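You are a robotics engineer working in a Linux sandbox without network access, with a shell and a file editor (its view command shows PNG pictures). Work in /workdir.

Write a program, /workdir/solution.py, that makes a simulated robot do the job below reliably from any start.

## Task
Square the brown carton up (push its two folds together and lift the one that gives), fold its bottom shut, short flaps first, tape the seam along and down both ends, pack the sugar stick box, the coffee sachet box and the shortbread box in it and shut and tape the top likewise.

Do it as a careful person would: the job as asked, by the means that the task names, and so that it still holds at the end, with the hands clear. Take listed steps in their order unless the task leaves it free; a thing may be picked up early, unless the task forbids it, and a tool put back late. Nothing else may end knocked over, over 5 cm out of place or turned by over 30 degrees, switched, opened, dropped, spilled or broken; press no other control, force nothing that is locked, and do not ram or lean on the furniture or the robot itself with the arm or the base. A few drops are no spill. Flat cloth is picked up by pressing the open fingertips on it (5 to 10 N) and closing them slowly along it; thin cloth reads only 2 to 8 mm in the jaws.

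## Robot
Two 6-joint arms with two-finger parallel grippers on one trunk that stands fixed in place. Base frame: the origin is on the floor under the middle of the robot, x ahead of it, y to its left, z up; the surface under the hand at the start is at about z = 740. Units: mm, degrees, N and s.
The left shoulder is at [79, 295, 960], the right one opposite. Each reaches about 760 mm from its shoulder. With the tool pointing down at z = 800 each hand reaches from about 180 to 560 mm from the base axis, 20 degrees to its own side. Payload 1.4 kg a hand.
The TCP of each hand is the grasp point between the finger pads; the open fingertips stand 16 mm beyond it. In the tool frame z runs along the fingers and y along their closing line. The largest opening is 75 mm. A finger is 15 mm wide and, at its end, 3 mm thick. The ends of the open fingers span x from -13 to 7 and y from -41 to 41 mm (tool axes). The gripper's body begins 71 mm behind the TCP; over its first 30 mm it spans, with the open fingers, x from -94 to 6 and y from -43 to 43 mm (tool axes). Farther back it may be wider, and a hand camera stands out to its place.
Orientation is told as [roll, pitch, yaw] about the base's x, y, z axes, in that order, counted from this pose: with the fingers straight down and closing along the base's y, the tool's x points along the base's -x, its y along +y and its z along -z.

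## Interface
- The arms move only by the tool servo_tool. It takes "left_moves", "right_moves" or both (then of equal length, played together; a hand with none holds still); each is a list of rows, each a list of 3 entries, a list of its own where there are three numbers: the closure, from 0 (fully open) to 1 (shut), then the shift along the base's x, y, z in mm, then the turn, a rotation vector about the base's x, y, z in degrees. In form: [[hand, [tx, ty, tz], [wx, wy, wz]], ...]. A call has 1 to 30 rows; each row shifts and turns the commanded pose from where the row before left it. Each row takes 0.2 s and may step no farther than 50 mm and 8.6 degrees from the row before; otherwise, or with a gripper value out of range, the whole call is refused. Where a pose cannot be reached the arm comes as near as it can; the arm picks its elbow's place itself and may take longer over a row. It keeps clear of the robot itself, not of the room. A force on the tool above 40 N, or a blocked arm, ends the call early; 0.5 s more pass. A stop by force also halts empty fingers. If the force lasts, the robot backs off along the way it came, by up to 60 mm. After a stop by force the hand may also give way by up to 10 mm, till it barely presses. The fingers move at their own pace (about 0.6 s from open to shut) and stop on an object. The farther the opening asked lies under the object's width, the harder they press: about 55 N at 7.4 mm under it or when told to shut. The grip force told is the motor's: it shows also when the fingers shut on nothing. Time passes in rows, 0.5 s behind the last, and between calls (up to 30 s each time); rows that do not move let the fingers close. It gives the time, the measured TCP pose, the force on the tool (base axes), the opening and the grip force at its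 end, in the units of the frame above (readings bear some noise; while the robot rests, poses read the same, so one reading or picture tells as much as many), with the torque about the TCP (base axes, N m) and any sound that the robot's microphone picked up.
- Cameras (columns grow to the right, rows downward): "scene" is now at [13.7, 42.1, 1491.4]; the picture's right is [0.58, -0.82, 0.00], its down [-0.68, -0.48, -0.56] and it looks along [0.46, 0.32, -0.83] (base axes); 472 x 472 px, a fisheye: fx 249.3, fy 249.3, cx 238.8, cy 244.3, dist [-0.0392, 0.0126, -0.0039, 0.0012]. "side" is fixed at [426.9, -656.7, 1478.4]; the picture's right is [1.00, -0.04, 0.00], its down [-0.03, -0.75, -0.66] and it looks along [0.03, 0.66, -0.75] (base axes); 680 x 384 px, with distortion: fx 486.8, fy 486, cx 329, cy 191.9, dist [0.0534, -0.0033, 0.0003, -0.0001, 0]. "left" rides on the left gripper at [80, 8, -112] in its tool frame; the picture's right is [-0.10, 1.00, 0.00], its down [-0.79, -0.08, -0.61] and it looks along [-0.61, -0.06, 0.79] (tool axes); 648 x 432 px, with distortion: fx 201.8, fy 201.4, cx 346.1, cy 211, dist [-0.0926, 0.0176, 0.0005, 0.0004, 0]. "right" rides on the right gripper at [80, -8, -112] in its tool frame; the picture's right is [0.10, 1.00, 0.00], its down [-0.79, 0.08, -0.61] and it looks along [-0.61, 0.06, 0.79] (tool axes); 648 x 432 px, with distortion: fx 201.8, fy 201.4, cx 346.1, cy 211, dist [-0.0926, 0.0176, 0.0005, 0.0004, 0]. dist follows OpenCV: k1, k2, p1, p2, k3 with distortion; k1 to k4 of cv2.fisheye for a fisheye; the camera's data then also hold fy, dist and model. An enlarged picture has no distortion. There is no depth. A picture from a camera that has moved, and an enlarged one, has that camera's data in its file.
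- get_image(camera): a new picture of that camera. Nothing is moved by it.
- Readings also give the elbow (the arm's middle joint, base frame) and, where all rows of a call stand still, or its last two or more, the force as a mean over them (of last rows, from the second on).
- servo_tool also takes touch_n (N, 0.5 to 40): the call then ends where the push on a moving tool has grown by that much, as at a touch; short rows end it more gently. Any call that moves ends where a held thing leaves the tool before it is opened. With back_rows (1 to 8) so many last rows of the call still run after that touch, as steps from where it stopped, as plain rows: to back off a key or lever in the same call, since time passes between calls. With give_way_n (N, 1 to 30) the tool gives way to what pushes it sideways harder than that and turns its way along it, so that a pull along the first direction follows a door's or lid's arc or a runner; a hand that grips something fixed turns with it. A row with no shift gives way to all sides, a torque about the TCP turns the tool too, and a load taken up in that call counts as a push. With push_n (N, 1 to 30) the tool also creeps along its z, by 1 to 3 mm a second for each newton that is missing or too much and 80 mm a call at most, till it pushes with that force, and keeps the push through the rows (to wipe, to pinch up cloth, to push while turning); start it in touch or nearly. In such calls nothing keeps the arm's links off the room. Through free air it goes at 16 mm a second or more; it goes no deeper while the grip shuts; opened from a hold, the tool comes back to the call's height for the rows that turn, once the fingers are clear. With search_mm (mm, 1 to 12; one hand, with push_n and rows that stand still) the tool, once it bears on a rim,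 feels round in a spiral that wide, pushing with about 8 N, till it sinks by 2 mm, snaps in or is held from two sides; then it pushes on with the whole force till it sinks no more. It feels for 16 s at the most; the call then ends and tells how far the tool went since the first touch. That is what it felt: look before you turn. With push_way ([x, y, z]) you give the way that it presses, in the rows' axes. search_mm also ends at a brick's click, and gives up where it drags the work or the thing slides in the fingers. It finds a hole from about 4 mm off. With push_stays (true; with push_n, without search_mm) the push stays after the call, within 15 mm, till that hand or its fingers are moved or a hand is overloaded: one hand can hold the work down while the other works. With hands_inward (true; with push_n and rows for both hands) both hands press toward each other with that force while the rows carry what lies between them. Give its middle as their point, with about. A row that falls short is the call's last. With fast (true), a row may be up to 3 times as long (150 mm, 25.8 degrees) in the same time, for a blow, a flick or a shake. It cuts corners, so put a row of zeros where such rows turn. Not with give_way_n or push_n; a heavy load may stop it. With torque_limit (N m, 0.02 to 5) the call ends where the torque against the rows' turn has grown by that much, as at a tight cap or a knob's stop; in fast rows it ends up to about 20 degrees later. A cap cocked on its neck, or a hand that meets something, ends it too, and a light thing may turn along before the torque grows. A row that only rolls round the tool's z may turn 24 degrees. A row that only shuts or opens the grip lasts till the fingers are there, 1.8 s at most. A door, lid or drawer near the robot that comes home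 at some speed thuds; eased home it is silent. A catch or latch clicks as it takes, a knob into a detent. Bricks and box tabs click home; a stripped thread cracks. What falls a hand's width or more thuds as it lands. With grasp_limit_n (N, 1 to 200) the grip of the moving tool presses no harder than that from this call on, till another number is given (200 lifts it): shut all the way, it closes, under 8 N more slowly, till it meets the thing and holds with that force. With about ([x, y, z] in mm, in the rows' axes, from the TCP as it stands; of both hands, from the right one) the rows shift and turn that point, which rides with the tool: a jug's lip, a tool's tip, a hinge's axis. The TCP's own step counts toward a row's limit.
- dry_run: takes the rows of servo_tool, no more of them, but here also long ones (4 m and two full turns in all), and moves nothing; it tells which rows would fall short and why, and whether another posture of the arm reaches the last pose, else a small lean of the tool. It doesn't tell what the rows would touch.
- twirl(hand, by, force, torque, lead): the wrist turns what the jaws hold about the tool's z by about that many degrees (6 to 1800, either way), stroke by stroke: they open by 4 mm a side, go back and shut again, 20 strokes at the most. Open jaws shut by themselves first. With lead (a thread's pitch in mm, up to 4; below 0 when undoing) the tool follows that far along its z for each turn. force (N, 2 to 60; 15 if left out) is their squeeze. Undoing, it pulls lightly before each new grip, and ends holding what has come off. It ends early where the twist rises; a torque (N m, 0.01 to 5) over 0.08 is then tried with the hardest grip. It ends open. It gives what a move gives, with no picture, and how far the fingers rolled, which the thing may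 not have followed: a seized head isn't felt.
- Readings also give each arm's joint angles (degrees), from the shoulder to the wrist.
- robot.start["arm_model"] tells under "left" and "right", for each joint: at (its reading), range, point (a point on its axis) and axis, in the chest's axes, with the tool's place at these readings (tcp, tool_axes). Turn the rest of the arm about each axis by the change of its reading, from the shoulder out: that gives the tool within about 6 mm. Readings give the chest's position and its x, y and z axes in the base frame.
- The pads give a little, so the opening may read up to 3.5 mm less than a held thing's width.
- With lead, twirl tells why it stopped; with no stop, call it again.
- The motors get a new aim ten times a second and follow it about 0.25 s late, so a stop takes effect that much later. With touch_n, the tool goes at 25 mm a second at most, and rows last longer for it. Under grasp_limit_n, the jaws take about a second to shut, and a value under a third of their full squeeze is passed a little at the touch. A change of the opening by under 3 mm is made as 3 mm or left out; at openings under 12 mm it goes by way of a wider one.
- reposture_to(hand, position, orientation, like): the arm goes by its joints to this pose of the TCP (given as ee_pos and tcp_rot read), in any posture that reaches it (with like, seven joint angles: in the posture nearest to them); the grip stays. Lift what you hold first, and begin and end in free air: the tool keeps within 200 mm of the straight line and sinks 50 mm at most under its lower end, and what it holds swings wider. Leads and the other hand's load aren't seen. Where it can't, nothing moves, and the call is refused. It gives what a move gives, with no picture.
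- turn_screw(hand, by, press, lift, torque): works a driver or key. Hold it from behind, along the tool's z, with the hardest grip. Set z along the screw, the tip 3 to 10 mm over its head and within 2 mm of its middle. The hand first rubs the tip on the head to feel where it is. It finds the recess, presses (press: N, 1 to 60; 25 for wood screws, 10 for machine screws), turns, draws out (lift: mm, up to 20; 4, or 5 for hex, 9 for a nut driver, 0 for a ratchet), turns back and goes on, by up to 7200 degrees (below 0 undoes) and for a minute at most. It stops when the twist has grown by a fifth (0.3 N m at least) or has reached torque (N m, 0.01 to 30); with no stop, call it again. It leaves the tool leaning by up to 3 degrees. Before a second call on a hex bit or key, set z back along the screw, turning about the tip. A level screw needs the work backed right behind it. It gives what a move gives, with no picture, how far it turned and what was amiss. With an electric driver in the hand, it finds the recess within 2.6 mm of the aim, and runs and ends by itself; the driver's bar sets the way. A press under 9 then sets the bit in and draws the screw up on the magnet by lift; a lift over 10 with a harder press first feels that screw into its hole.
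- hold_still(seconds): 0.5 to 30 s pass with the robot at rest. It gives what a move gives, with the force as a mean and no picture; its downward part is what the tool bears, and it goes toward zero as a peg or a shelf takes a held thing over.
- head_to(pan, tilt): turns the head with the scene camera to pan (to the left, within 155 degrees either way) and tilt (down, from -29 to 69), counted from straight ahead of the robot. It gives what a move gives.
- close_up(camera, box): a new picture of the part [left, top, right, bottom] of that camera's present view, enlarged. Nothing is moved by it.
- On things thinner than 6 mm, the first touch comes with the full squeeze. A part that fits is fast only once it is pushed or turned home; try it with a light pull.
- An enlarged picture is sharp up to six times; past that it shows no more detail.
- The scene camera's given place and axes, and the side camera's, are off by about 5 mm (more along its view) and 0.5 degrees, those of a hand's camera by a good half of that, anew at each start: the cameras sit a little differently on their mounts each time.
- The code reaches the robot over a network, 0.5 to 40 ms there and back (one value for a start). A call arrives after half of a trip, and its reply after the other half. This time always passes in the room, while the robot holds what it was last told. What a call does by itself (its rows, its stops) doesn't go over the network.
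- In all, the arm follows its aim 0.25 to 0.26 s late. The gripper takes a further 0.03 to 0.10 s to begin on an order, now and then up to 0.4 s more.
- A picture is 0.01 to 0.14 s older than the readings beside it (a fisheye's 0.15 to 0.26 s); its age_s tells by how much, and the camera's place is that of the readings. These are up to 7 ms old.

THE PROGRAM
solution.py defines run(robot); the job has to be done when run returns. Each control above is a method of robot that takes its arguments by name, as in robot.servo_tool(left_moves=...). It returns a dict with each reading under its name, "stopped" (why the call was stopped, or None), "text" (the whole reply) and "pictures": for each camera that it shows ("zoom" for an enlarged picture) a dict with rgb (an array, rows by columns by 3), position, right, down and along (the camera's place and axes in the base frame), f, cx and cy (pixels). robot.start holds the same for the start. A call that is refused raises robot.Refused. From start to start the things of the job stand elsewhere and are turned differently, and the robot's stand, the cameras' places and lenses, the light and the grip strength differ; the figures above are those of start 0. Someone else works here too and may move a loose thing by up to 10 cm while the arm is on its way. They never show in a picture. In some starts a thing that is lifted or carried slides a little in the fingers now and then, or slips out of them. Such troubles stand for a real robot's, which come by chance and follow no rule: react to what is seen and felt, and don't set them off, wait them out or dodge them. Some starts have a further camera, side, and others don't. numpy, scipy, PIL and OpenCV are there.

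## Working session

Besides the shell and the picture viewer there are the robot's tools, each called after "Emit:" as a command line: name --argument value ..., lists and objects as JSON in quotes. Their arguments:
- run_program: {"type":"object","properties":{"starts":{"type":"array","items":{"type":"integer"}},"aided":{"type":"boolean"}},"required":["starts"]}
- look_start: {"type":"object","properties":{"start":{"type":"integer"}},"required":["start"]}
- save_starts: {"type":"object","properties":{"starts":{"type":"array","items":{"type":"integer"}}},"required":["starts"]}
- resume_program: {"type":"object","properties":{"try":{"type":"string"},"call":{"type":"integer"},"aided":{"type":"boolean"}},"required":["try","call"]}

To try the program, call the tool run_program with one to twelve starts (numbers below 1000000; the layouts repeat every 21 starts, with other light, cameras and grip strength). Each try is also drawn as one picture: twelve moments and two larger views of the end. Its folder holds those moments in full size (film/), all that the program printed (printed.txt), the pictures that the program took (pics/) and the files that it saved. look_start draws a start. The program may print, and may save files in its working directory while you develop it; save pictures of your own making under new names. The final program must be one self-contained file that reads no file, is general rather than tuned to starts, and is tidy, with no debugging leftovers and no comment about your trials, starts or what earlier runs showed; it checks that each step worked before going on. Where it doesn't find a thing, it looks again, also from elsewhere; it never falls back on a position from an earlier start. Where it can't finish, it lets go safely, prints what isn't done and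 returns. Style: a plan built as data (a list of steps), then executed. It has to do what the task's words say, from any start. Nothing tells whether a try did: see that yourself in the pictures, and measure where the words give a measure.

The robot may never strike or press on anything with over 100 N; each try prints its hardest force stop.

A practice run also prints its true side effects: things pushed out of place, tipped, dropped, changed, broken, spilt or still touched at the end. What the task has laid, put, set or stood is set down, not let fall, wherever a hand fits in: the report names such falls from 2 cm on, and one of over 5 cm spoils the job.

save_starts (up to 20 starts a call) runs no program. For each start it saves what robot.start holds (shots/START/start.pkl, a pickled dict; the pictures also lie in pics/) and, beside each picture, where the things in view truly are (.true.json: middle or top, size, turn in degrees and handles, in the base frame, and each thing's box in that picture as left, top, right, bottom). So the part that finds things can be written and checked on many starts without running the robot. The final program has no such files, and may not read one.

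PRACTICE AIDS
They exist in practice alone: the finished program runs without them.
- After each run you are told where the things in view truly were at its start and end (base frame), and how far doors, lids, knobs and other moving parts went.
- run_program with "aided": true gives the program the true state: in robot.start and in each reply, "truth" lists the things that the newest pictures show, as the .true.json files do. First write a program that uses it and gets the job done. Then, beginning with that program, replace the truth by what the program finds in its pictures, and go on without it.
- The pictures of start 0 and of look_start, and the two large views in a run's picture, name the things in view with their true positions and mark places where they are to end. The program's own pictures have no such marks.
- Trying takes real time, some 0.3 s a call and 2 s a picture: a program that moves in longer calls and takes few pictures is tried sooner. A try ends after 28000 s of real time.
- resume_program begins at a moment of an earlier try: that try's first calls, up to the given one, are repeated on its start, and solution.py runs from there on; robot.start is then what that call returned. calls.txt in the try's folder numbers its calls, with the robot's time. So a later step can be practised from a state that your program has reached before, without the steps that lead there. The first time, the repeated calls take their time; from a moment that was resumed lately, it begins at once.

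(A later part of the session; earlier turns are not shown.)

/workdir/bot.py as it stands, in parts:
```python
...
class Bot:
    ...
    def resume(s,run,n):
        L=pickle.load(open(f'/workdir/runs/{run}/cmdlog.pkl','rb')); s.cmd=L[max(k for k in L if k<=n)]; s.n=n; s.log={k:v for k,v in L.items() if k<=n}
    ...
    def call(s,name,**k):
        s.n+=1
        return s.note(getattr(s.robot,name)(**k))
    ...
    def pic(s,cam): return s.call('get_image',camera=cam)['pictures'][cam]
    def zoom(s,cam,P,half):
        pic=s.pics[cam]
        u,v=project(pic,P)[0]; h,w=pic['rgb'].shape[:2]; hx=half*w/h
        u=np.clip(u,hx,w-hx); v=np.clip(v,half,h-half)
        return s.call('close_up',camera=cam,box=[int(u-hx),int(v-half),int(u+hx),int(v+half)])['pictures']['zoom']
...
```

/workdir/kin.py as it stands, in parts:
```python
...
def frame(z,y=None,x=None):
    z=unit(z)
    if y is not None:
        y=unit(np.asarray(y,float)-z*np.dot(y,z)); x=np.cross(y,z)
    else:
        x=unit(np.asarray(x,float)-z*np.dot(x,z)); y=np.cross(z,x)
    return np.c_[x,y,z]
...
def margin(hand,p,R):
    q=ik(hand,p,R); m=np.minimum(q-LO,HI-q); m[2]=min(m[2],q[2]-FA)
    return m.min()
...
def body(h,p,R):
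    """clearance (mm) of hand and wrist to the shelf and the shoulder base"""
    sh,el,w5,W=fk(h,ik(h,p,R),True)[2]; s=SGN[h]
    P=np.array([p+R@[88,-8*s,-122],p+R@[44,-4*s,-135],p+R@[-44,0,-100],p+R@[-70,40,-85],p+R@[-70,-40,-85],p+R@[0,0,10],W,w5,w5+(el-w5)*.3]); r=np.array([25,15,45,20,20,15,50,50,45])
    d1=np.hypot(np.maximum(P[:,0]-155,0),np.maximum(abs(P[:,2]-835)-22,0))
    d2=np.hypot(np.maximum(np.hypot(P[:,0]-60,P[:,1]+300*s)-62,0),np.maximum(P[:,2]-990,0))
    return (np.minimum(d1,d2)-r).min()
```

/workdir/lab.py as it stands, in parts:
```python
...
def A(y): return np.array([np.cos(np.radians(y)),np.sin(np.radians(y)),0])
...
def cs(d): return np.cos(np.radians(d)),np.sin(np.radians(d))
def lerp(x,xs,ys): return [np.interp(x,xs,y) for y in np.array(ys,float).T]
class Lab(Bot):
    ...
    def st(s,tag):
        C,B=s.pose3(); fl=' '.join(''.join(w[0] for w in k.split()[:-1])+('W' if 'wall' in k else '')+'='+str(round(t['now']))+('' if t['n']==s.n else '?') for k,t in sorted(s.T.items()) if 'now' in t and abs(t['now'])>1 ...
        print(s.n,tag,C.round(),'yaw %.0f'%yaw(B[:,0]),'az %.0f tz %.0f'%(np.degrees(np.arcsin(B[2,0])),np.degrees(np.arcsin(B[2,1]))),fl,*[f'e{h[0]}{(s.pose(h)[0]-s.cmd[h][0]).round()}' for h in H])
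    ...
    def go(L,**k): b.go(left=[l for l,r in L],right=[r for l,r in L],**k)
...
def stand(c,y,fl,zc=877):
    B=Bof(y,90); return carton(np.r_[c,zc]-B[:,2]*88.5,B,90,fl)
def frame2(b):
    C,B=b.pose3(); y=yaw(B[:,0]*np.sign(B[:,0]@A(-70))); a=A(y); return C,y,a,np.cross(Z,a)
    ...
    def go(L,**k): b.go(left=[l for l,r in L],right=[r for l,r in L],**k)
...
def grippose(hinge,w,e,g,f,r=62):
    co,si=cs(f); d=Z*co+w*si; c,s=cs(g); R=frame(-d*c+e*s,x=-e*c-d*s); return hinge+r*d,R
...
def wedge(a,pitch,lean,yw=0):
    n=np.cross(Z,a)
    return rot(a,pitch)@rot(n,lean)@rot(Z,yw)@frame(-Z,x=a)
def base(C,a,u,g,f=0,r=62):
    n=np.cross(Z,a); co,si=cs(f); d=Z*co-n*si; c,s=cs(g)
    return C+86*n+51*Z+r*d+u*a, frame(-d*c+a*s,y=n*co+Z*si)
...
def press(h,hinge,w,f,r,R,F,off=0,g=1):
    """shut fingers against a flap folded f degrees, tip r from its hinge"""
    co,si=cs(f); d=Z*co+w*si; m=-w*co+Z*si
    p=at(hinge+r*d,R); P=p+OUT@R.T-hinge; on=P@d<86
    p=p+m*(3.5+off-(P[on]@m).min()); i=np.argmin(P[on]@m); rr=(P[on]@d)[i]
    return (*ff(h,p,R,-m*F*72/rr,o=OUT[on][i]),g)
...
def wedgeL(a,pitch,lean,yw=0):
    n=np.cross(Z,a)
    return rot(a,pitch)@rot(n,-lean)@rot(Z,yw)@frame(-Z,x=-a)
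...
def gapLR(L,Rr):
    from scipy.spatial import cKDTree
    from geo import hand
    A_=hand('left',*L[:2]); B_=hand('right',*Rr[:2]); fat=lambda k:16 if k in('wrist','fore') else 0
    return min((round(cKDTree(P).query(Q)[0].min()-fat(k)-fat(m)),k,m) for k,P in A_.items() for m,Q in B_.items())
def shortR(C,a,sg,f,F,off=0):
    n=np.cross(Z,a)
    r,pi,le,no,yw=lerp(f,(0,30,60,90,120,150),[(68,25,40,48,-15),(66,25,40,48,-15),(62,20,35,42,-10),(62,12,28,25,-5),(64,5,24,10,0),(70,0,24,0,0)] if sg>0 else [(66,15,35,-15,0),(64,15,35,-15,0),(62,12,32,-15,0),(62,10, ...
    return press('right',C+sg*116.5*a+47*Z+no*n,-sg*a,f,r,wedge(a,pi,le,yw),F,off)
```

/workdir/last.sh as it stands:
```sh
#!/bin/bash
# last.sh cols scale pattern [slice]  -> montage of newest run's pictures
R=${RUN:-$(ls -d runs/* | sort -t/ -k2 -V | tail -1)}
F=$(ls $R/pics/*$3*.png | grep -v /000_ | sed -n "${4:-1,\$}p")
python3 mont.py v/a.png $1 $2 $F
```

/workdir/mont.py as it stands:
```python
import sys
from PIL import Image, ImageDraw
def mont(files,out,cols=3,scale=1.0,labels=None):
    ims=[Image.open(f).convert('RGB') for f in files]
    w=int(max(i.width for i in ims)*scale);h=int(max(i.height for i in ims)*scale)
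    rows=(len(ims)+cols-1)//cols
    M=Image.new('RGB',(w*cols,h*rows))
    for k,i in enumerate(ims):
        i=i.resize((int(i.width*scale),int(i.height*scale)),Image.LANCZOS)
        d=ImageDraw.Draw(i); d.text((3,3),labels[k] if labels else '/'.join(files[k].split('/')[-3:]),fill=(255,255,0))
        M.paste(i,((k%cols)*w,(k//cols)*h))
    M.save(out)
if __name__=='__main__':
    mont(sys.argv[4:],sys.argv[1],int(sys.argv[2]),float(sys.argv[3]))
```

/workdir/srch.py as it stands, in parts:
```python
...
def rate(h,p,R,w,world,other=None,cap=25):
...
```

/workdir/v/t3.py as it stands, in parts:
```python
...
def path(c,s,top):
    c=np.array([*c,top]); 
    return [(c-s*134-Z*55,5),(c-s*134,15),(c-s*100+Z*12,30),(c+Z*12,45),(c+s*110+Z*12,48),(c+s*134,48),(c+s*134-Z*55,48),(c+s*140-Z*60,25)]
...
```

```bash
cd /workdir; python3 - <<'E'
s=open('lab.py').read()
i=s.index('def shortR')
s=s[:i]+'''def shortR(C,a,sg,f,F,off=0):
    n=np.cross(Z,a)
    r,pi,le,no,yw=lerp(f,(0,30,60,90,120,150),[(66,35,28,48,-28),(64,32,28,48,-25),(62,28,28,42,-20),(62,18,28,25,-15),(64,9,24,10,-10),(70,2,24,0,-5)] if sg>0 else [(66,20,26,-10,0),(64,16,28,-10,0),(62,10,28,-10,0),(62,3,30,-10,0),(64,2,24,-10,0),(70,2,24,-8,0)])
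    return press('right',C+sg*116.5*a+47*Z+no*n,-sg*a,f,r,wedge(a,pi,le,yw),F,off)
'''
open('lab.py','w').write(s)
E
cat > solution.py <<'E'
import sys; sys.path.insert(0,'/workdir')
from lab import *
def run(robot):
    b=Lab(robot); b.resume('040_start1',45)
    C,y,a,n=frame2(b); Cb=np.array(b.T['back wall']['centre'])-86.7*n; Cb[2]=877
    p,R=base(Cb,a,-85,60)
    b.go(left=[(p-R[:,2]*60,R,0),(p,R,0)],step=20,turn=8); b.go(left=[(p,R,.5),(p,R,1)]); b.st('gripped')
    C=np.array([390,-110,877.]); a=A(-72); n=np.cross(Z,a)
    b.go(left=(*base(C,a,-85,60),1),step=10,turn=3); b.st('placed')
    G=lambda f:grippose(C+118*a+47*Z,-a,n,30,f)
    p,R=G(0); b.go(right=[(p-R[:,2]*60+a*60,R,0),(p-R[:,2]*60,R,0),(p,R,0)],step=30,turn=8); b.go(right=[(p,R,.5),(p,R,1)]); b.st('gripped')
    b.go(right=[(*G(f),1) for f in np.linspace(0,52,6)],turn=5); b.call('hold_still',seconds=4); b.st('bent')
    p,R=G(30); b.go(right=[(p,R,1),(p,R,.6),(p,R,.6),(p-R[:,2]*60,R,.6)],turn=8); b.st('left it')
    for sg,f1 in ((1,25),(-1,0)):
        P=lambda *k:shortR(C,a,sg,*k)
        p,R,_=P(f1,0,25)
        if sg<0: b.go(left=(*base(C,a,-85,60,-10),1),right=[(C+Z*150,wedge(a,25,28,-10),1),(C+Z*185-a*70-n*20,wedge(a,30,35,0),1)],step=30)
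        b.go(right=[(p+Z*40,R,1),(p,R,1)],step=30,turn=8); b.st('beside')
        b.go(right=[P(f1,0,4),P(f1+5,2),P(f1+15,5),P(45,5)],step=8); b.st(45)
        for f0 in (60,90,120,150): b.go(right=[P(f0-10,5),P(f0,5)],step=10); b.st(f0)
        b.call('hold_still',seconds=15); b.st('held')
        b.go(right=[P(f,0,4) for f in np.linspace(150,85,5)]+[P(80,0,25)],step=12); b.st('released')
    b.pic('scene'); b.st('rest')
E
```

```text
(no output)
```

Emit:
resume_program --try "040_start1" --call 45 --aided true

```text
start 1: the program ran to its end; ended at 258 s after 26 calls; force stops 0; side effects: order carton back bottom is still touched; order carton left bottom is still touched; picture: runs/055_start1/film.png
truly, at the start (base frame, mm): brown carton middle [471.0, -60.0, 742.0], turned -88.0 degrees; sugar stick box middle [330.0, 179.0, 758.0], turned 31.0 degrees; brown carton inside top [427.0, -62.0, 828.0], turned -88.0 degrees; coffee sachet box middle [462.0, 197.0, 760.0], turned -97.0 degrees; shortbread box middle [582.0, 190.0, 757.0], turned 12.0 degrees; brown carton left bottom flap middle [380.0, -29.0, 749.0], turned to 0.0 degrees (shut 90.0, open 0.0); brown carton front bottom flap middle [377.0, -64.0, 742.0], turned to 0.0 degrees (shut 90.0, open 0.0); brown carton back bottom flap middle [384.0, -234.0, 752.0], turned to 0.0 degrees (shut 90.0, open 0.0); brown carton left wall middle [470.0, -25.0, 749.0], turned to 2.0 degrees (shut 90.0, open 0.0); brown carton right bottom flap middle [390.0, -269.0, 745.0], turned to -0.0 degrees (shut 90.0, open 0.0); brown carton back wall middle [478.0, -230.0, 752.0], turned to 178.0 degrees (shut 90.0, open 0.0); brown carton left top flap middle [559.0, -21.0, 749.0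], turned to 0.0 degrees (shut 90.0, open 0.0); brown carton right wall middle [480.0, -265.0, 745.0], turned to 2.0 degrees (shut 90.0, open 0.0); brown carton front top flap middle [565.0, -56.0, 742.0], turned to 0.0 degrees (shut 90.0, open 0.0); brown carton back top flap middle [572.0, -226.0, 752.0], turned to 0.0 degrees (shut 90.0, open 0.0); brown carton right top flap middle [570.0, -261.0, 745.0], turned to -0.0 degrees (shut 90.0, open 0.0)
truly, at the end (base frame, mm): brown carton middle [349.0, -170.0, 881.0], turned -66.0 degrees; sugar stick box middle [330.0, 179.0, 758.0], turned 31.0 degrees; brown carton inside top [428.0, -133.0, 925.0], turned -66.0 degrees; coffee sachet box middle [462.0, 198.0, 760.0], turned -96.0 degrees; shortbread box middle [582.0, 190.0, 757.0], turned 12.0 degrees; brown carton left bottom flap middle [377.0, -19.0, 967.0], turned to 2.1 degrees (shut 90.0, open 0.0); brown carton back bottom flap middle [505.0, -90.0, 974.0], turned to -2.0 degrees (shut 90.0, open 0.0); brown carton left wall middle [377.0, -20.0, 877.0], turned to 92.2 degrees (shut 90.0, open 0.0); brown carton back wall middle [505.0, -93.0, 880.0], turned to 87.8 degrees (shut 90.0, open 0.0); brown carton front bottom flap middle [348.0, -167.0, 975.0], turned to 0.1 degrees (shut 90.0, open 0.0); brown carton right bottom flap middle [457.0, -203.0, 932.0], turned to 87.3 degrees (shut 90.0, open 0.0); brown carton left top flap middle [378.0, -23.0, 787.0], turned to -0.0 degrees (shut 90.0, open 0.0); brown carton back top flap middle [502.0, -98.0, 786.0], turned to 5.4 degrees (shut 90.0, open 0.0); brown carton right wall middle [476.0, -243.0, 884.0], turned to 92.2 degrees (shut 90.0, open 0.0); brown carton front top flap middle [349.0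, -173.0, 787.0], turned to -1.0 degrees (shut 90.0, open 0.0); brown carton right top flap middle [477.0, -246.0, 794.0], turned to 0.0 degrees (shut 90.0, open 0.0)
truly, parts that move: brown carton left bottom flap turns from 90 (shut) to 0 (open) degrees: 0 at the start, -5.6 to 2.1 on the way, 2.1 at the end; brown carton front bottom flap turns from 90 (shut) to 0 (open) degrees: 0 at the start, 0 to 0.2 on the way, 0.1 at the end; brown carton back bottom flap turns from 90 (shut) to 0 (open) degrees: 0 at the start, -3.2 to 2.8 on the way, -2 at the end; brown carton left wall turns from 90 (shut) to 0 (open) degrees: 2 at the start, 2 to 92.8 on the way, 92.2 at the end; brown carton right bottom flap turns from 90 (shut) to 0 (open) degrees: -0 at the start, -0 to 143.6 on the way, 87.3 at the end; brown carton back wall turns from 90 (shut) to 0 (open) degrees: 178 at the start, 87.2 to 178 on the way, 87.8 at the end; brown carton left top flap turns from 90 (shut) to 0 (open) degrees: 0 at the start, 0 to 0 on the way, -0 at the end; brown carton right wall turns from 90 (shut) to 0 (open) degrees: 2 at the start, 2 to 92.8 on the way, 92.2 at the end
47 gripped [ 422. -124.  877.] yaw -57 az 0 tz -90 bb=2 lW=80 el[-0. -0.  6.] er[-2. -1.  1.]
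48 placed [ 386. -113.  876.] yaw -73 az 0 tz -90 bb=2 lW=88 el[-2. -3.  6.] er[-2. -1.  1.]
50 gripped [ 388. -119.  877.] yaw -73 az 0 tz -90 bb=2 lb=-2 lW=93 rb=2 el[-1. -3.  6.] er[ 3. -7.  4.]
52 bent [ 388. -114.  877.] yaw -72 az 0 tz -89 bb=3 lW=90 rb=51 el[-1. -2.  6.] er[ 4. -1.  8.]
53 left it [ 389. -113.  876.] yaw -73 az 0 tz -90 bb=2 lW=90 rb=27 el[-1. -2.  6.] er[-1. -2. -3.]
54 beside [ 389. -113.  876.] yaw -72 az 0 tz -90 bb=2 lW=90 rb=27 el[-1. -2.  6.] er[ 0. -0.  0.]
55 45 [ 388. -113.  876.] yaw -73 az 0 tz -90 bb=2 lW=90 rb=48 el[-1. -2.  6.] er[13. -7. 10.]
56 60 [ 388. -113.  876.] yaw -73 az 0 tz nan bb=2 lW=90 rb=60 el[-1. -2.  6.] er[20. -4. 18.]
57 90 [ 387. -114.  876.] yaw -73 az 0 tz -90 bb=2 lW=90 rb=83 el[-2. -2.  6.] er[24.  8. 20.]
58 120 [ 386. -117.  876.] yaw -73 az 0 tz -90 bb=2 lW=92 rb=107 el[-2. -3.  6.] er[24. 17. 20.]
59 150 [ 386. -117.  876.] yaw -73 az 0 tz -90 bb=2 lW=92 rb=143 el[-2. -3.  6.] er[-2. 12.  5.]
60 held [ 386. -118.  876.] yaw -73 az 0 tz -90 bb=2 lW=92 rb=144 el[-2. -3.  6.] er[-2. 11.  5.]
61 released [ 386. -118.  876.] yaw -73 az 0 tz nan bb=2 lW=92 rb=87 el[-2. -3.  6.] er[-0. -1. -1.]
63 beside [ 392. -114.  880.] yaw -73 az 0 tz -88 bb=-3 lW=91 rb=87 el[ 3. -1.  7.] er[0. 2. 1.]
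64 45 [ 418. -122.  878.] yaw -67 az 0 tz -89 bb=-2 lW=92 rb=87 el[14. -2.  7.] er[-7. 54. 29.]
65 60 [ 424. -122.  876.] yaw -66 az 0 tz -90 bb=-2 bt=4 lW=92 rb=87 el[16. -2.  7.] er[-7. 59. 40.]
66 90 [ 425. -121.  876.] yaw -66 az 0 tz -90 bb=-2 bt=5 lW=92 rb=87 el[17. -2.  7.] er[-10.  63.  69.]
67 120 [ 428. -119.  877.] yaw -66 az 0 tz -90 bb=-3 bt=8 ft=-2 lW=92 rb=87 el[20.  1.  7.] er[ 1. 59. 86.]
68 150 [ 437. -112.  878.] yaw -66 az 2 tz -88 bt=15 ft=-9 lb=-5 lW=92 rb=87 el[26.  8.  5.] er[  9.  55. 101.]
69 held [ 438. -110.  878.] yaw -67 az 2 tz -88 bt=16 ft=-10 lb=-6 lW=92 rb=87 el[27.  9.  5.] er[ 11.  58. 100.]
70 released [ 427. -132.  880.] yaw -66 az 2 tz -88 bb=-2 bt=5 lb=2 lW=92 rb=87 el[18. -8.  8.] er[-9. 43. 17.]
71 rest [ 427. -132.  880.] yaw -66 az 2 tz -88 bb=-2 bt=5 lb=2 lW=92 rb=87 el[18. -8.  8.] er[-9. 43. 17.]
```

```bash
cd /workdir
cat > v/t16.py <<'E'
import sys; sys.path.insert(0,'/workdir')
from lab import *
import itertools
def rbase(C,a,side,u,g,roll,r=62):
    n=np.cross(Z,a); c,s=cs(g)
    return C+side*86*n+(51+r)*Z+u*a, frame(-Z*c-a*s,y=n*roll)
for zc in (877,791):
 for c,y in (((390,-110),-72),((390,-110),-85),((390,-60),-72),((390,-60),-85),((360,-60),-72)):
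  a=A(y); n=np.cross(Z,a); C=np.r_[c,zc]; W=stand(c,y,{'rb':88},zc)
  for side in (1,-1):
    o=[]
    for u,g,ro in itertools.product((60,90),(0,15,30,45,60,75),(1,-1)):
        p,R=rbase(C,a,side,u,g,ro); W2={k:v for k,v in W.items() if k!=('bb' if side>0 else 'fb') and k[1]!='t'}
        o.append((round(min(margin('right',p,R),body('right',p,R))),round(rate('right',p,R,40,W2,cap=40)),u,g,ro))
    o.sort(key=lambda x:-min(x[:2])); print(zc,c,y,side,o[:4])
E
python3 v/t16.py
```

```text
877 (390, -110) -72 1 [(-14, -44, 60, 15, 1), (-14, -44, 60, 30, 1), (-15, -45, 60, 15, -1), (-15, -45, 60, 30, -1)]
877 (390, -110) -72 -1 [(10, 10, 60, 0, 1), (10, 10, 60, 0, -1), (10, 10, 60, 15, 1), (10, 10, 60, 15, -1)]
877 (390, -110) -85 1 [(8, 8, 60, 45, 1), (6, 6, 60, 30, 1), (6, 6, 60, 60, 1), (4, 4, 60, 45, -1)]
877 (390, -110) -85 -1 [(19, 19, 60, 45, 1), (18, 18, 60, 30, 1), (17, 17, 60, 30, -1), (17, 17, 60, 45, -1)]
877 (390, -60) -72 1 [(-11, -41, 60, 45, 1), (-13, -43, 60, 30, 1), (-15, -45, 60, 60, 1), (-17, -47, 60, 75, 1)]
877 (390, -60) -72 -1 [(14, 14, 60, 30, 1), (13, 13, 60, 15, 1), (12, 12, 60, 15, -1), (12, 12, 60, 30, -1)]
877 (390, -60) -85 1 [(20, 20, 60, 60, 1), (16, 16, 60, 45, 1), (15, 15, 60, 60, -1), (13, 13, 60, 75, -1)]
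877 (390, -60) -85 -1 [(29, 29, 60, 60, -1), (28, 28, 60, 45, 1), (28, 28, 60, 45, -1), (28, 28, 60, 60, 1)]
877 (360, -60) -72 1 [(1, 1, 60, 45, 1), (0, 0, 60, 30, 1), (-3, -33, 60, 15, 1), (-3, -33, 60, 60, 1)]
877 (360, -60) -72 -1 [(15, 15, 60, 30, 1), (14, 14, 60, 15, 1), (14, 14, 60, 30, -1), (14, 14, 60, 45, 1)]
791 (390, -110) -72 1 [(12, 12, 60, 0, 1), (12, 12, 60, 15, 1), (12, 12, 60, 15, -1), (12, 12, 90, 0, 1)]
791 (390, -110) -72 -1 [(30, 30, 60, 0, 1), (30, 30, 60, 0, -1), (30, 30, 60, 15, 1), (30, 30, 60, 15, -1)]
791 (390, -110) -85 1 [(25, 25, 60, 30, 1), (25, 25, 60, 45, 1), (23, 23, 60, 45, -1), (22, 22, 60, 15, 1)]
791 (390, -110) -85 -1 [(39, 39, 60, 45, 1), (37, 37, 60, 30, -1), (34, 34, 60, 15, -1), (34, 34, 90, 30, 1)]
791 (390, -60) -72 1 [(12, 12, 60, 30, 1), (11, 11, 60, 15, 1), (10, 10, 60, 30, -1), (10, 10, 60, 45, 1)]
791 (390, -60) -72 -1 [(33, 33, 60, 30, 1), (32, 32, 60, 15, 1), (32, 32, 60, 30, -1), (31, 31, 60, 15, -1)]
791 (390, -60) -85 1 [(30, 30, 60, 45, -1), (28, 28, 60, 45, 1), (28, 28, 60, 60, 1), (28, 28, 60, 60, -1)]
791 (390, -60) -85 -1 [(43, 40, 60, 30, -1), (45, 40, 60, 45, -1), (39, 39, 90, 30, -1), (38, 38, 90, 45, -1)]
791 (360, -60) -72 1 [(20, 20, 60, 30, 1), (18, 18, 60, 15, 1), (18, 18, 60, 30, -1), (18, 18, 60, 45, 1)]
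791 (360, -60) -72 -1 [(35, 35, 60, 30, 1), (34, 34, 60, 30, -1), (34, 34, 60, 45, 1), (33, 33, 60, 15, -1)]
```

```bash
cd /workdir; cat >> lab.py <<'E'
def rbase(C,a,u,g,f=0,r=62):
    n=np.cross(Z,a); co,si=cs(f); d=Z*co-n*si; c,s=cs(g)
    return C+86*n+51*Z+r*d+u*a, frame(-d*c-a*s,y=-(n*co+Z*si))
def shortL(C,a,f,F,off=0):
    n=np.cross(Z,a)
    r,pi,le,no,yw=lerp(f,(0,30,60,90,120,150),[(64,20,45,20,15),(64,20,45,20,15),(62,15,38,20,10),(62,10,30,15,5),(64,5,24,5,0),(70,2,24,0,0)])
    return press('left',C-116.5*a+47*Z+no*n,a,f,r,wedgeL(a,pi,le,yw),F,off)
E
cat > v/t17.py <<'E'
import sys; sys.path.insert(0,'/workdir')
from lab import *
for c,y in (((390,-60),-86),((380,-30),-88),((370,-50),-90)):
  a=A(y); C=np.r_[c,877]
  for g in (45,55,65):
    print(c,y,g,[ik('right',*rbase(C,a,70,g,f)).round() for f in (0,50)],[round(margin('right',*rbase(C,a,70,g,f))) for f in (0,25,50)],round(margin('left',*base(C,a,-85,60))),gapLR(base(C,a,-85,60),rbase(C,a,70,g)))
  print([(round(margin('left',*shortL(C,a,f,5)[:2])),gapLR(shortL(C,a,f,5),rbase(C,a,70,55))[0]) for f in (0,30,60,90,120,150)])
E
python3 v/t17.py
```

```text
(390, -60) -86 45 [array([ 12.,  36.,  58.,  77.,  46., -79.]), array([ 16.,  -6., 138.,  -8.,  55., -80.])] [11, 40, 37] 36 (120, 'f+tip', 'f+')
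(390, -60) -86 55 [array([  9.,  36.,  64.,  74.,  35., -82.]), array([ 11.,  -2., 137., -10.,  41., -83.])] [14, 36, 35] 36 (119, 'f+tip', 'f+tip')
(390, -60) -86 65 [array([  6.,  36.,  68.,  72.,  25., -86.]), array([  7.,   3., 135., -11.,  27., -86.])] [16, 24, 25] 36 (119, 'f+tip', 'f+tip')
[(56, 173), (60, 145), (54, 117), (45, 92), (39, 86), (43, 105)]
(380, -30) -88 45 [array([ 16.,  32.,  66.,  69.,  47., -71.]), array([ 24.,  -7., 139., -12.,  63., -74.])] [19, 48, 36] 33 (120, 'f+tip', 'f+')
(380, -30) -88 55 [array([ 13.,  30.,  73.,  62.,  36., -72.]), array([ 18.,  -4., 140., -16.,  48., -76.])] [26, 40, 35] 33 (119, 'f+tip', 'f+tip')
(380, -30) -88 65 [array([ 10.,  29.,  80.,  56.,  26., -72.]), array([ 13.,   0., 140., -21.,  34., -77.])] [24, 28, 32] 33 (119, 'f+tip', 'f+tip')
[(51, 173), (55, 144), (53, 117), (45, 92), (40, 86), (44, 104)]
(370, -50) -90 45 [array([ 13.,  27.,  74.,  67.,  47., -72.]), array([ 22., -12., 143., -11.,  63., -74.])] [21, 47, 32] 33 (120, 'f+tip', 'f+')
(370, -50) -90 55 [array([ 10.,  25.,  80.,  61.,  36., -73.]), array([ 16.,  -9., 144., -15.,  48., -77.])] [27, 40, 31] 33 (119, 'f+tip', 'f+tip')
(370, -50) -90 65 [array([  7.,  25.,  86.,  55.,  26., -74.]), array([ 10.,  -4., 144., -20.,  33., -78.])] [24, 27, 31] 33 (119, 'f+tip', 'f+tip')
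[(52, 173), (56, 144), (53, 117), (45, 92), (40, 86), (43, 104)]
```

```bash
cd /workdir; cat > solution.py <<'E'
import sys; sys.path.insert(0,'/workdir')
from lab import *
def run(robot):
    b=Lab(robot); b.resume('055_start1',61)
    C=np.array([390,-110,877.]); a=A(-72); n=np.cross(Z,a)
    b.go(right=[(C+Z*150+a*30,wedge(a,25,28,-10),1),(C+Z*160+a*200-n*40,wedge(a,30,45,-30),1)],step=30)
    C=np.array([380,-40,877.]); a=A(-88); n=np.cross(Z,a)
    b.go(left=(*base(C,a,-85,60),1),step=10,turn=3); b.st('placed')
    p,R=rbase(C,a,70,55)
    b.go(right=[(p-R[:,2]*70,R,0),(p,R,0)],step=25,turn=8); b.go(right=[(p,R,.5),(p,R,1)]); b.st('gripped')
    p,R=base(C,a,-85,60); b.go(left=[(p,R,.6),(p,R,.6),(p-R[:,2]*90,R,.6)]); b.st('left off')
    P=lambda *k:shortL(C,a,*k)
    p,R,_=P(0,0,30); b.go(left=[(p-a*30,R,1),(p,R,1)],step=30,turn=8); b.st('beside')
    b.go(left=[P(0,0,4),P(5,2),P(15,5),P(30,5)],step=8); b.st(30)
    for f0 in (60,90,125): b.go(left=[P(f0-20,5),P(f0-10,5),P(f0,5)],step=10); b.st(f0)
    b.call('hold_still',seconds=15); b.st('held')
    b.go(left=[P(f,0,4) for f in np.linspace(125,70,5)]+[P(60,0,30),P(30,0,50)],step=12); b.st('released')
    for f in (15,30,45,55): b.go(right=(*rbase(C,a,70,55,f),1),turn=4); b.st(f'back {f}')
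    b.pic('scene'); b.st('rest')
E
```

```text
(no output)
```

Emit:
resume_program --try "055_start1" --call 61 --aided true

```text
start 1: the program ran to its end; ended at 272 s after 17 calls; force stops 0; side effects: order carton back bottom is still touched; picture: runs/056_start1/film.png
truly, at the start (base frame, mm): brown carton middle [471.0, -60.0, 742.0], turned -88.0 degrees; sugar stick box middle [330.0, 179.0, 758.0], turned 31.0 degrees; brown carton inside top [427.0, -62.0, 828.0], turned -88.0 degrees; coffee sachet box middle [462.0, 197.0, 760.0], turned -97.0 degrees; shortbread box middle [582.0, 190.0, 757.0], turned 12.0 degrees; brown carton left bottom flap middle [380.0, -29.0, 749.0], turned to 0.0 degrees (shut 90.0, open 0.0); brown carton front bottom flap middle [377.0, -64.0, 742.0], turned to 0.0 degrees (shut 90.0, open 0.0); brown carton back bottom flap middle [384.0, -234.0, 752.0], turned to 0.0 degrees (shut 90.0, open 0.0); brown carton left wall middle [470.0, -25.0, 749.0], turned to 2.0 degrees (shut 90.0, open 0.0); brown carton right bottom flap middle [390.0, -269.0, 745.0], turned to -0.0 degrees (shut 90.0, open 0.0); brown carton back wall middle [478.0, -230.0, 752.0], turned to 178.0 degrees (shut 90.0, open 0.0); brown carton left top flap middle [559.0, -21.0, 749.0], turned to 0.0 degrees (shut 90.0, open 0.0); brown carton right wall middle [480.0, -265.0, 745.0], turned to 2.0 degrees (shut 90.0, open 0.0); brown carton front top flap middle [565.0, -56.0, 742.0], turned to 0.0 degrees (shut 90.0, open 0.0); brown carton back top flap middle [572.0, -226.0, 752.0], turned to 0.0 degrees (shut 90.0, open 0.0); brown carton right top flap middle [570.0, -261.0, 745.0], turned to -0.0 degrees (shut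 90.0, open 0.0)
truly, at the end (base frame, mm): brown carton middle [292.0, -57.0, 877.0], turned -86.0 degrees; sugar stick box middle [330.0, 179.0, 758.0], turned 31.0 degrees; brown carton inside top [376.0, -51.0, 925.0], turned -86.0 degrees; coffee sachet box middle [462.0, 198.0, 760.0], turned -96.0 degrees; shortbread box middle [582.0, 190.0, 757.0], turned 12.0 degrees; brown carton right bottom flap middle [380.0, -126.0, 930.0], turned to 87.3 degrees (shut 90.0, open 0.0); brown carton left bottom flap middle [365.0, 73.0, 970.0], turned to 0.6 degrees (shut 90.0, open 0.0); brown carton back bottom flap middle [426.0, -41.0, 959.0], turned to 53.9 degrees (shut 90.0, open 0.0); brown carton right wall middle [387.0, -169.0, 881.0], turned to 92.1 degrees (shut 90.0, open 0.0); brown carton back wall middle [464.0, -38.0, 885.0], turned to 87.9 degrees (shut 90.0, open 0.0); brown carton front bottom flap middle [288.0, -57.0, 971.0], turned to 0.1 degrees (shut 90.0, open 0.0); brown carton left wall middle [369.0, 74.0, 880.0], turned to 92.1 degrees (shut 90.0, open 0.0); brown carton right top flap middle [391.0, -169.0, 791.0], turned to 0.0 degrees (shut 90.0, open 0.0); brown carton back top flap middle [468.0, -38.0, 791.0], turned to 1.3 degrees (shut 90.0, open 0.0); brown carton front top flap middle [296.0, -57.0, 783.0], turned to 0.4 degrees (shut 90.0, open 0.0); brown carton left top flap middle [373.0, 74.0, 790.0], turned to -0.0 degrees (shut 90.0, open 0.0)
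truly, parts that move: brown carton left bottom flap turns from 90 (shut) to 0 (open) degrees: 0 at the start, -1.6 to 2 on the way, 0.6 at the end; brown carton front bottom flap turns from 90 (shut) to 0 (open) degrees: 0 at the start, 0 to 0.2 on the way, 0.1 at the end; brown carton back bottom flap turns from 90 (shut) to 0 (open) degrees: 0 at the start, 0 to 53.9 on the way, 53.9 at the end; brown carton left wall turns from 90 (shut) to 0 (open) degrees: 2 at the start, 2 to 92.8 on the way, 92.1 at the end; brown carton right bottom flap turns from 90 (shut) to 0 (open) degrees: -0 at the start, -0 to 143.6 on the way, 87.3 at the end; brown carton back wall turns from 90 (shut) to 0 (open) degrees: 178 at the start, 87.2 to 178 on the way, 87.9 at the end; brown carton left top flap turns from 90 (shut) to 0 (open) degrees: 0 at the start, 0 to 0 on the way, -0 at the end; brown carton right wall turns from 90 (shut) to 0 (open) degrees: 2 at the start, 2 to 92.8 on the way, 92.1 at the end
!! margin  right -10.8 8 9 [ -19.2   22.    72.6   98.8   39.  -116.3]
!!  None ['right hand out of reach, approached as far as the arm can: row 9 (row 9: joint 4 at its end (1 is at the shoulder); short by 31.0 mm and 4.0 degrees)']
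63 placed [376. -48. 876.] yaw -89 az 0 tz -90 bb=2 lW=92 rb=87 el[-3. -3.  6.] er[ 1. -1.  0.]
65 gripped [381. -46. 876.] yaw -88 az 0 tz -90 bb=3 lW=92 rb=87 el[-1. -1.  6.] er[-4. -0. -4.]
66 left off [380. -46. 877.] yaw -87 az 0 tz -90 bb=2 lW=90 rb=87 el[-0.  0.  2.] er[-3. -0. -4.]
67 beside [380. -46. 877.] yaw -86 az 0 tz -90 bb=2 lW=90 rb=87 el[ 1. -1.  0.] er[-3. -1. -4.]
68 30 [384. -58. 876.] yaw -86 az 0 tz -90 bb=2 lb=2 lW=92 rb=87 el[ -1.  28. -15.] er[ 0. -7. -4.]
69 60 [390. -70. 876.] yaw -86 az 0 tz nan bb=2 lb=2 lW=92 rb=87 el[ 6. 38. 18.] er[  5. -18.  -4.]
70 90 [392. -72. 876.] yaw -87 az 0 tz -90 bb=3 bt=2 lb=2 lW=92 rb=87 el[12. 41. 49.] er[  7. -20.  -4.]
71 125 [393. -72. 876.] yaw -87 az 0 tz -90 bb=3 bt=3 ft=-2 lb=2 lW=92 rb=87 el[24. 31. 79.] er[  8. -20.  -4.]
72 held [394. -72. 876.] yaw -87 az 0 tz -90 bb=4 bt=4 ft=-3 lb=2 lW=92 rb=87 el[26. 31. 79.] er[  9. -21.  -4.]
73 released [386. -56. 878.] yaw -86 az -0 tz -90 bb=4 lW=92 rb=87 el[ 1. -2. -1.] er[ 1. -6. -3.]
74 back 15 [382. -54. 879.] yaw -86 az 0 tz -89 bb=15 lW=92 rb=87 el[ 1. -1. -2.] er[-1. -4. -0.]
75 back 30 [379. -50. 880.] yaw -86 az 0 tz -88 bb=29 lW=92 rb=87 el[ 1. -1. -2.] er[-1. -1.  1.]
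76 back 45 [378. -49. 880.] yaw -86 az 0 tz -87 bb=44 lW=92 rb=87 el[ 1. -1. -2.] er[-1. -0.  1.]
77 back 55 [378. -48. 881.] yaw -86 az 0 tz -87 bb=54 lW=92 rb=87 el[ 1. -1. -2.] er[-1.  1.  2.]
78 rest [378. -48. 881.] yaw -86 az 0 tz -87 bb=54 lW=92 rb=87 el[ 1. -1. -2.] er[-1.  1.  2.]
```

```bash
cd /workdir; cat > solution.py <<'E'
import sys; sys.path.insert(0,'/workdir')
from lab import *
def run(robot):
    b=Lab(robot); b.resume('056_start1',69)
    b.call('head_to',pan=0,tilt=55); b.pic('scene'); b.pic('left'); b.pic('right')
    for k,t in sorted(b.T.items()):
        if 'flap' in k or 'wall' in k or 'carton' in k: print(k,t['centre'],t['size'],t.get('now'),t.get('yaw'))
    C,y,a,n=frame2(b)
    b.zoom('scene',C-100*a+100*Z,45); b.zoom('right',C-118*a+80*n+100*Z,50)
E
```

```text
(no output)
```

Emit:
resume_program --try "056_start1" --call 69 --aided true

```text
start 1: the program crashed; ended at 244 s after 4 calls; force stops 0; side effects: order carton back bottom is still touched; order carton left bottom is still touched; picture: runs/057_start1/film.png
truly, at the start (base frame, mm): brown carton middle [471.0, -60.0, 742.0], turned -88.0 degrees; sugar stick box middle [330.0, 179.0, 758.0], turned 31.0 degrees; brown carton inside top [427.0, -62.0, 828.0], turned -88.0 degrees; coffee sachet box middle [462.0, 197.0, 760.0], turned -97.0 degrees; shortbread box middle [582.0, 190.0, 757.0], turned 12.0 degrees; brown carton left bottom flap middle [380.0, -29.0, 749.0], turned to 0.0 degrees (shut 90.0, open 0.0); brown carton front bottom flap middle [377.0, -64.0, 742.0], turned to 0.0 degrees (shut 90.0, open 0.0); brown carton back bottom flap middle [384.0, -234.0, 752.0], turned to 0.0 degrees (shut 90.0, open 0.0); brown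 carton left wall middle [470.0, -25.0, 749.0], turned to 2.0 degrees (shut 90.0, open 0.0); brown carton right bottom flap middle [390.0, -269.0, 745.0], turned to -0.0 degrees (shut 90.0, open 0.0); brown carton back wall middle [478.0, -230.0, 752.0], turned to 178.0 degrees (shut 90.0, open 0.0); brown carton left top flap middle [559.0, -21.0, 749.0], turned to 0.0 degrees (shut 90.0, open 0.0); brown carton right wall middle [480.0, -265.0, 745.0], turned to 2.0 degrees (shut 90.0, open 0.0); brown carton front top flap middle [565.0, -56.0, 742.0], turned to 0.0 degrees (shut 90.0, open 0.0); brown carton back top flap middle [572.0, -226.0, 752.0], turned to 0.0 degrees (shut 90.0, open 0.0); brown carton right top flap middle [570.0, -261.0, 745.0], turned to -0.0 degrees (shut 90.0, open 0.0)
truly, at the end (base frame, mm): brown carton middle [303.0, -78.0, 876.0], turned -87.0 degrees; sugar stick box middle [330.0, 179.0, 758.0], turned 31.0 degrees; brown carton inside top [390.0, -73.0, 921.0], turned -87.0 degrees; coffee sachet box middle [462.0, 198.0, 760.0], turned -96.0 degrees; shortbread box middle [582.0, 190.0, 757.0], turned 12.0 degrees; brown carton left bottom flap middle [383.0, 50.0, 966.0], turned to 2.0 degrees (shut 90.0, open 0.0); brown carton back bottom flap middle [474.0, -62.0, 970.0], turned to 2.5 degrees (shut 90.0, open 0.0); brown carton left wall middle [383.0, 52.0, 876.0], turned to 92.2 degrees (shut 90.0, open 0.0); brown carton right bottom flap middle [393.0, -149.0, 925.0], turned to 87.3 degrees (shut 90.0, open 0.0); brown carton back wall middle [476.0, -61.0, 876.0], turned to 87.9 degrees (shut 90.0, open 0.0); brown carton right wall middle [397.0, -192.0, 876.0], turned to 92.2 degrees (shut 90.0, open 0.0);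 brown carton front bottom flap middle [303.0, -78.0, 970.0], turned to 0.1 degrees (shut 90.0, open 0.0); brown carton left top flap middle [383.0, 52.0, 786.0], turned to -0.0 degrees (shut 90.0, open 0.0); brown carton back top flap middle [475.0, -62.0, 783.0], turned to 1.0 degrees (shut 90.0, open 0.0); brown carton right top flap middle [397.0, -192.0, 787.0], turned to 0.0 degrees (shut 90.0, open 0.0); brown carton front top flap middle [303.0, -78.0, 783.0], turned to -0.4 degrees (shut 90.0, open 0.0)
truly, parts that move: brown carton left bottom flap turns from 90 (shut) to 0 (open) degrees: 0 at the start, -1.5 to 2 on the way, 2 at the end; brown carton front bottom flap turns from 90 (shut) to 0 (open) degrees: 0 at the start, 0 to 0.2 on the way, 0.1 at the end; brown carton back bottom flap turns from 90 (shut) to 0 (open) degrees: 0 at the start, 0 to 2.6 on the way, 2.5 at the end; brown carton left wall turns from 90 (shut) to 0 (open) degrees: 2 at the start, 2 to 92.2 on the way, 92.2 at the end; brown carton right bottom flap turns from 90 (shut) to 0 (open) degrees: -0 at the start, -0 to 87.4 on the way, 87.3 at the end; brown carton back wall turns from 90 (shut) to 0 (open) degrees: 178 at the start, 87.9 to 178 on the way, 87.9 at the end; brown carton left top flap turns from 90 (shut) to 0 (open) degrees: 0 at the start, 0 to 0 on the way, -0 at the end; brown carton right wall turns from 90 (shut) to 0 (open) degrees: 2 at the start, 2 to 92.2 on the way, 92.2 at the end
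Traceback (most recent call last):
  File "solution.py", line 7, in run
    if 'flap' in k or 'wall' in k or 'carton' in k: print(k,t['centre'],t['size'],t.get('now'),t.get('yaw'))
                                                                        ~^^^^^^^^
KeyError: 'size'
```

```bash
cd /workdir; ./last.sh 2 1 "" 2,5
```

```text
(no output)
```

View /workdir/v/a.png

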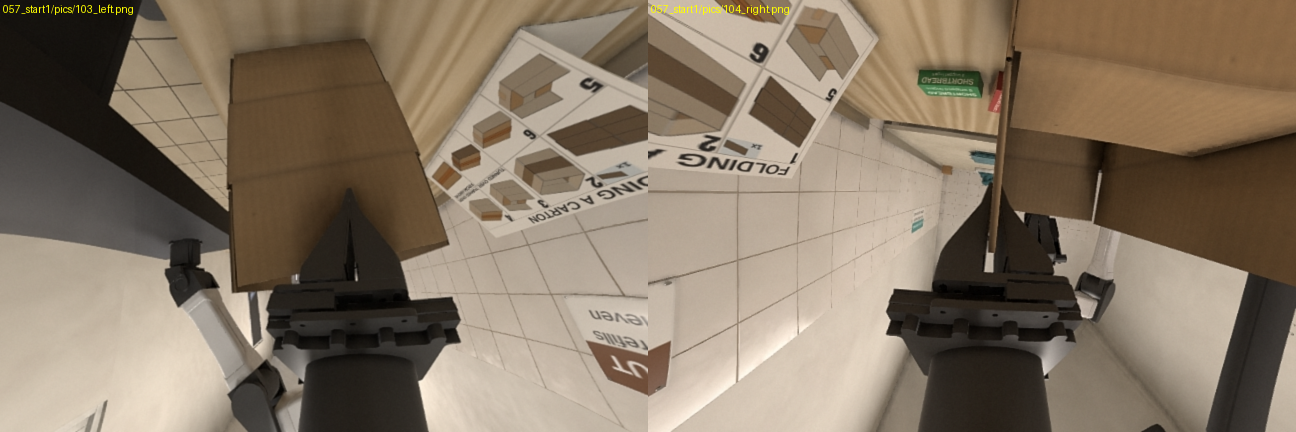

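```bash
cd /workdir
cat > solution.py <<'E'
import sys; sys.path.insert(0,'/workdir')
from lab import *
def run(robot):
    b=Lab(robot); b.resume('056_start1',67)
    C=np.array([380,-40,877.]); a=A(-88); n=np.cross(Z,a)
    b.go(right=(*rbase(C,a,70,55,-8),1)); b.st('leaned')
    P=lambda *k:shortL(C,a,*k)
    b.go(left=[P(0,0,4),P(5,2),P(15,5),P(30,5)],step=8); b.st(30)
    for f0 in (60,90,125): b.go(left=[P(f0-20,5),P(f0-10,5),P(f0,5)],step=10); b.st(f0)
    b.call('hold_still',seconds=15); b.st('held')
    b.go(left=[P(f,0,4) for f in np.linspace(125,70,5)]+[P(60,0,30),P(30,0,50)],step=12); b.st('released')
    for f in (15,30,45,55): b.go(right=(*rbase(C,a,70,55,f),1),turn=4); b.st(f'back {f}')
    b.pic('scene'); b.st('rest')
E
```

```text
(no output)
```

Emit:
resume_program --try "056_start1" --call 67 --aided true

```text
start 1: the program ran to its end; ended at 273 s after 12 calls; force stops 0; side effects: order carton back bottom is still touched; picture: runs/058_start1/film.png
truly, at the start (base frame, mm): brown carton middle [471.0, -60.0, 742.0], turned -88.0 degrees; sugar stick box middle [330.0, 179.0, 758.0], turned 31.0 degrees; brown carton inside top [427.0, -62.0, 828.0], turned -88.0 degrees; coffee sachet box middle [462.0, 197.0, 760.0], turned -97.0 degrees; shortbread box middle [582.0, 190.0, 757.0], turned 12.0 degrees; brown carton left bottom flap middle [380.0, -29.0, 749.0], turned to 0.0 degrees (shut 90.0, open 0.0); brown carton front bottom flap middle [377.0, -64.0, 742.0], turned to 0.0 degrees (shut 90.0, open 0.0); brown carton back bottom flap middle [384.0, -234.0, 752.0], turned to 0.0 degrees (shut 90.0, open 0.0); brown carton left wall middle [470.0, -25.0, 749.0], turned to 2.0 degrees (shut 90.0,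 open 0.0); brown carton right bottom flap middle [390.0, -269.0, 745.0], turned to -0.0 degrees (shut 90.0, open 0.0); brown carton back wall middle [478.0, -230.0, 752.0], turned to 178.0 degrees (shut 90.0, open 0.0); brown carton left top flap middle [559.0, -21.0, 749.0], turned to 0.0 degrees (shut 90.0, open 0.0); brown carton right wall middle [480.0, -265.0, 745.0], turned to 2.0 degrees (shut 90.0, open 0.0); brown carton front top flap middle [565.0, -56.0, 742.0], turned to 0.0 degrees (shut 90.0, open 0.0); brown carton back top flap middle [572.0, -226.0, 752.0], turned to 0.0 degrees (shut 90.0, open 0.0); brown carton right top flap middle [570.0, -261.0, 745.0], turned to -0.0 degrees (shut 90.0, open 0.0)
truly, at the end (base frame, mm): brown carton middle [293.0, -41.0, 877.0], turned -87.0 degrees; sugar stick box middle [330.0, 179.0, 758.0], turned 31.0 degrees; brown carton inside top [377.0, -37.0, 926.0], turned -87.0 degrees; coffee sachet box middle [462.0, 198.0, 760.0], turned -96.0 degrees; shortbread box middle [582.0, 190.0, 757.0], turned 12.0 degrees; brown carton right bottom flap middle [382.0, -118.0, 930.0], turned to 88.9 degrees (shut 90.0, open 0.0); brown carton back bottom flap middle [427.0, -40.0, 961.0], turned to 53.4 degrees (shut 90.0, open 0.0); brown carton right wall middle [386.0, -161.0, 882.0], turned to 88.0 degrees (shut 90.0, open 0.0); brown carton left bottom flap middle [371.0, 39.0, 931.0], turned to 86.1 degrees (shut 90.0, open 0.0); brown carton back wall middle [467.0, -38.0, 887.0], turned to 92.0 degrees (shut 90.0, open 0.0); brown carton left wall middle [374.0, 82.0, 881.0], turned to 88.0 degrees (shut 90.0, open 0.0); brown carton front bottom flap middle [287.0, -41.0, 970.0], turned to -0.9 degrees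 (shut 90.0, open 0.0); brown carton right top flap middle [392.0, -161.0, 792.0], turned to 0.0 degrees (shut 90.0, open 0.0); brown carton back top flap middle [471.0, -38.0, 793.0], turned to 1.0 degrees (shut 90.0, open 0.0); brown carton left top flap middle [379.0, 82.0, 792.0], turned to -0.0 degrees (shut 90.0, open 0.0); brown carton front top flap middle [300.0, -41.0, 783.0], turned to 0.9 degrees (shut 90.0, open 0.0)
truly, parts that move: brown carton left bottom flap turns from 90 (shut) to 0 (open) degrees: 0 at the start, -1.5 to 130.4 on the way, 86.1 at the end; brown carton front bottom flap turns from 90 (shut) to 0 (open) degrees: 0 at the start, -0.9 to 0.2 on the way, -0.9 at the end; brown carton back bottom flap turns from 90 (shut) to 0 (open) degrees: 0 at the start, -2.8 to 53.4 on the way, 53.4 at the end; brown carton left wall turns from 90 (shut) to 0 (open) degrees: 2 at the start, 2 to 92.1 on the way, 88 at the end; brown carton right bottom flap turns from 90 (shut) to 0 (open) degrees: -0 at the start, -0 to 88.9 on the way, 88.9 at the end; brown carton back wall turns from 90 (shut) to 0 (open) degrees: 178 at the start, 87.9 to 178 on the way, 92 at the end; brown carton left top flap turns from 90 (shut) to 0 (open) degrees: 0 at the start, 0 to 0 on the way, -0 at the end; brown carton right wall turns from 90 (shut) to 0 (open) degrees: 2 at the start, 2 to 92.1 on the way, 88 at the end
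68 leaned [384. -46. 878.] yaw -86 az 0 tz -89 bb=-3 lW=90 rb=87 el[ 1. -1. -0.] er[-1. -0. -2.]
69 30 [388. -57. 878.] yaw -86 az 0 tz -90 bb=-3 lb=15 lW=92 rb=87 el[ 1. 17. -4.] er[ 2. -4. -2.]
70 60 [390. -58. 877.] yaw -85 az 0 tz -90 bb=-3 lb=49 lW=92 rb=87 el[ 8. 12.  9.] er[ 3. -5. -2.]
71 90 [390. -58. 877.] yaw -85 az 0 tz -90 bb=-3 lb=87 lW=92 rb=87 el[13. -0. 21.] er[ 3. -5. -2.]
72 125 [387. -46. 877.] yaw -86 az 0 tz -90 bb=-3 lb=130 lW=88 rb=87 el[ 13. -13.  16.] er[ 1. -1. -2.]
73 held [387. -45. 877.] yaw -86 az 0 tz -90 bb=-3 lb=130 lW=88 rb=87 el[ 12. -13.  14.] er[ 1. -1. -2.]
74 released [387. -45. 877.] yaw -86 az 0 tz -90 bb=-3 lb=79 lW=88 rb=87 el[ 1. -2. -1.] er[ 0. -1. -2.]
75 back 15 [381. -44. 880.] yaw -86 az 0 tz -87 bb=14 lb=79 lW=88 rb=87 el[ 1. -1. -1.] er[-2. -1.  2.]
76 back 30 [374. -44. 884.] yaw -86 az -0 tz -85 bb=24 lb=80 lW=88 rb=88 el[ 1. -1. -1.] er[-7.  0.  9.]
77 back 45 [380. -40. 882.] yaw -87 az 0 tz -86 bb=43 lb=84 lW=88 rb=89 el[ 1. -1. -1.] er[-0.  2.  3.]
78 back 55 [380. -40. 882.] yaw -87 az 0 tz -87 bb=53 lb=86 lW=88 rb=89 el[ 1. -1. -1.] er[0. 2. 3.]
79 rest [380. -40. 882.] yaw -87 az 0 tz -87 bb=53 lb=86 lW=88 rb=89 el[ 1. -1. -1.] er[0. 2. 3.]
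```

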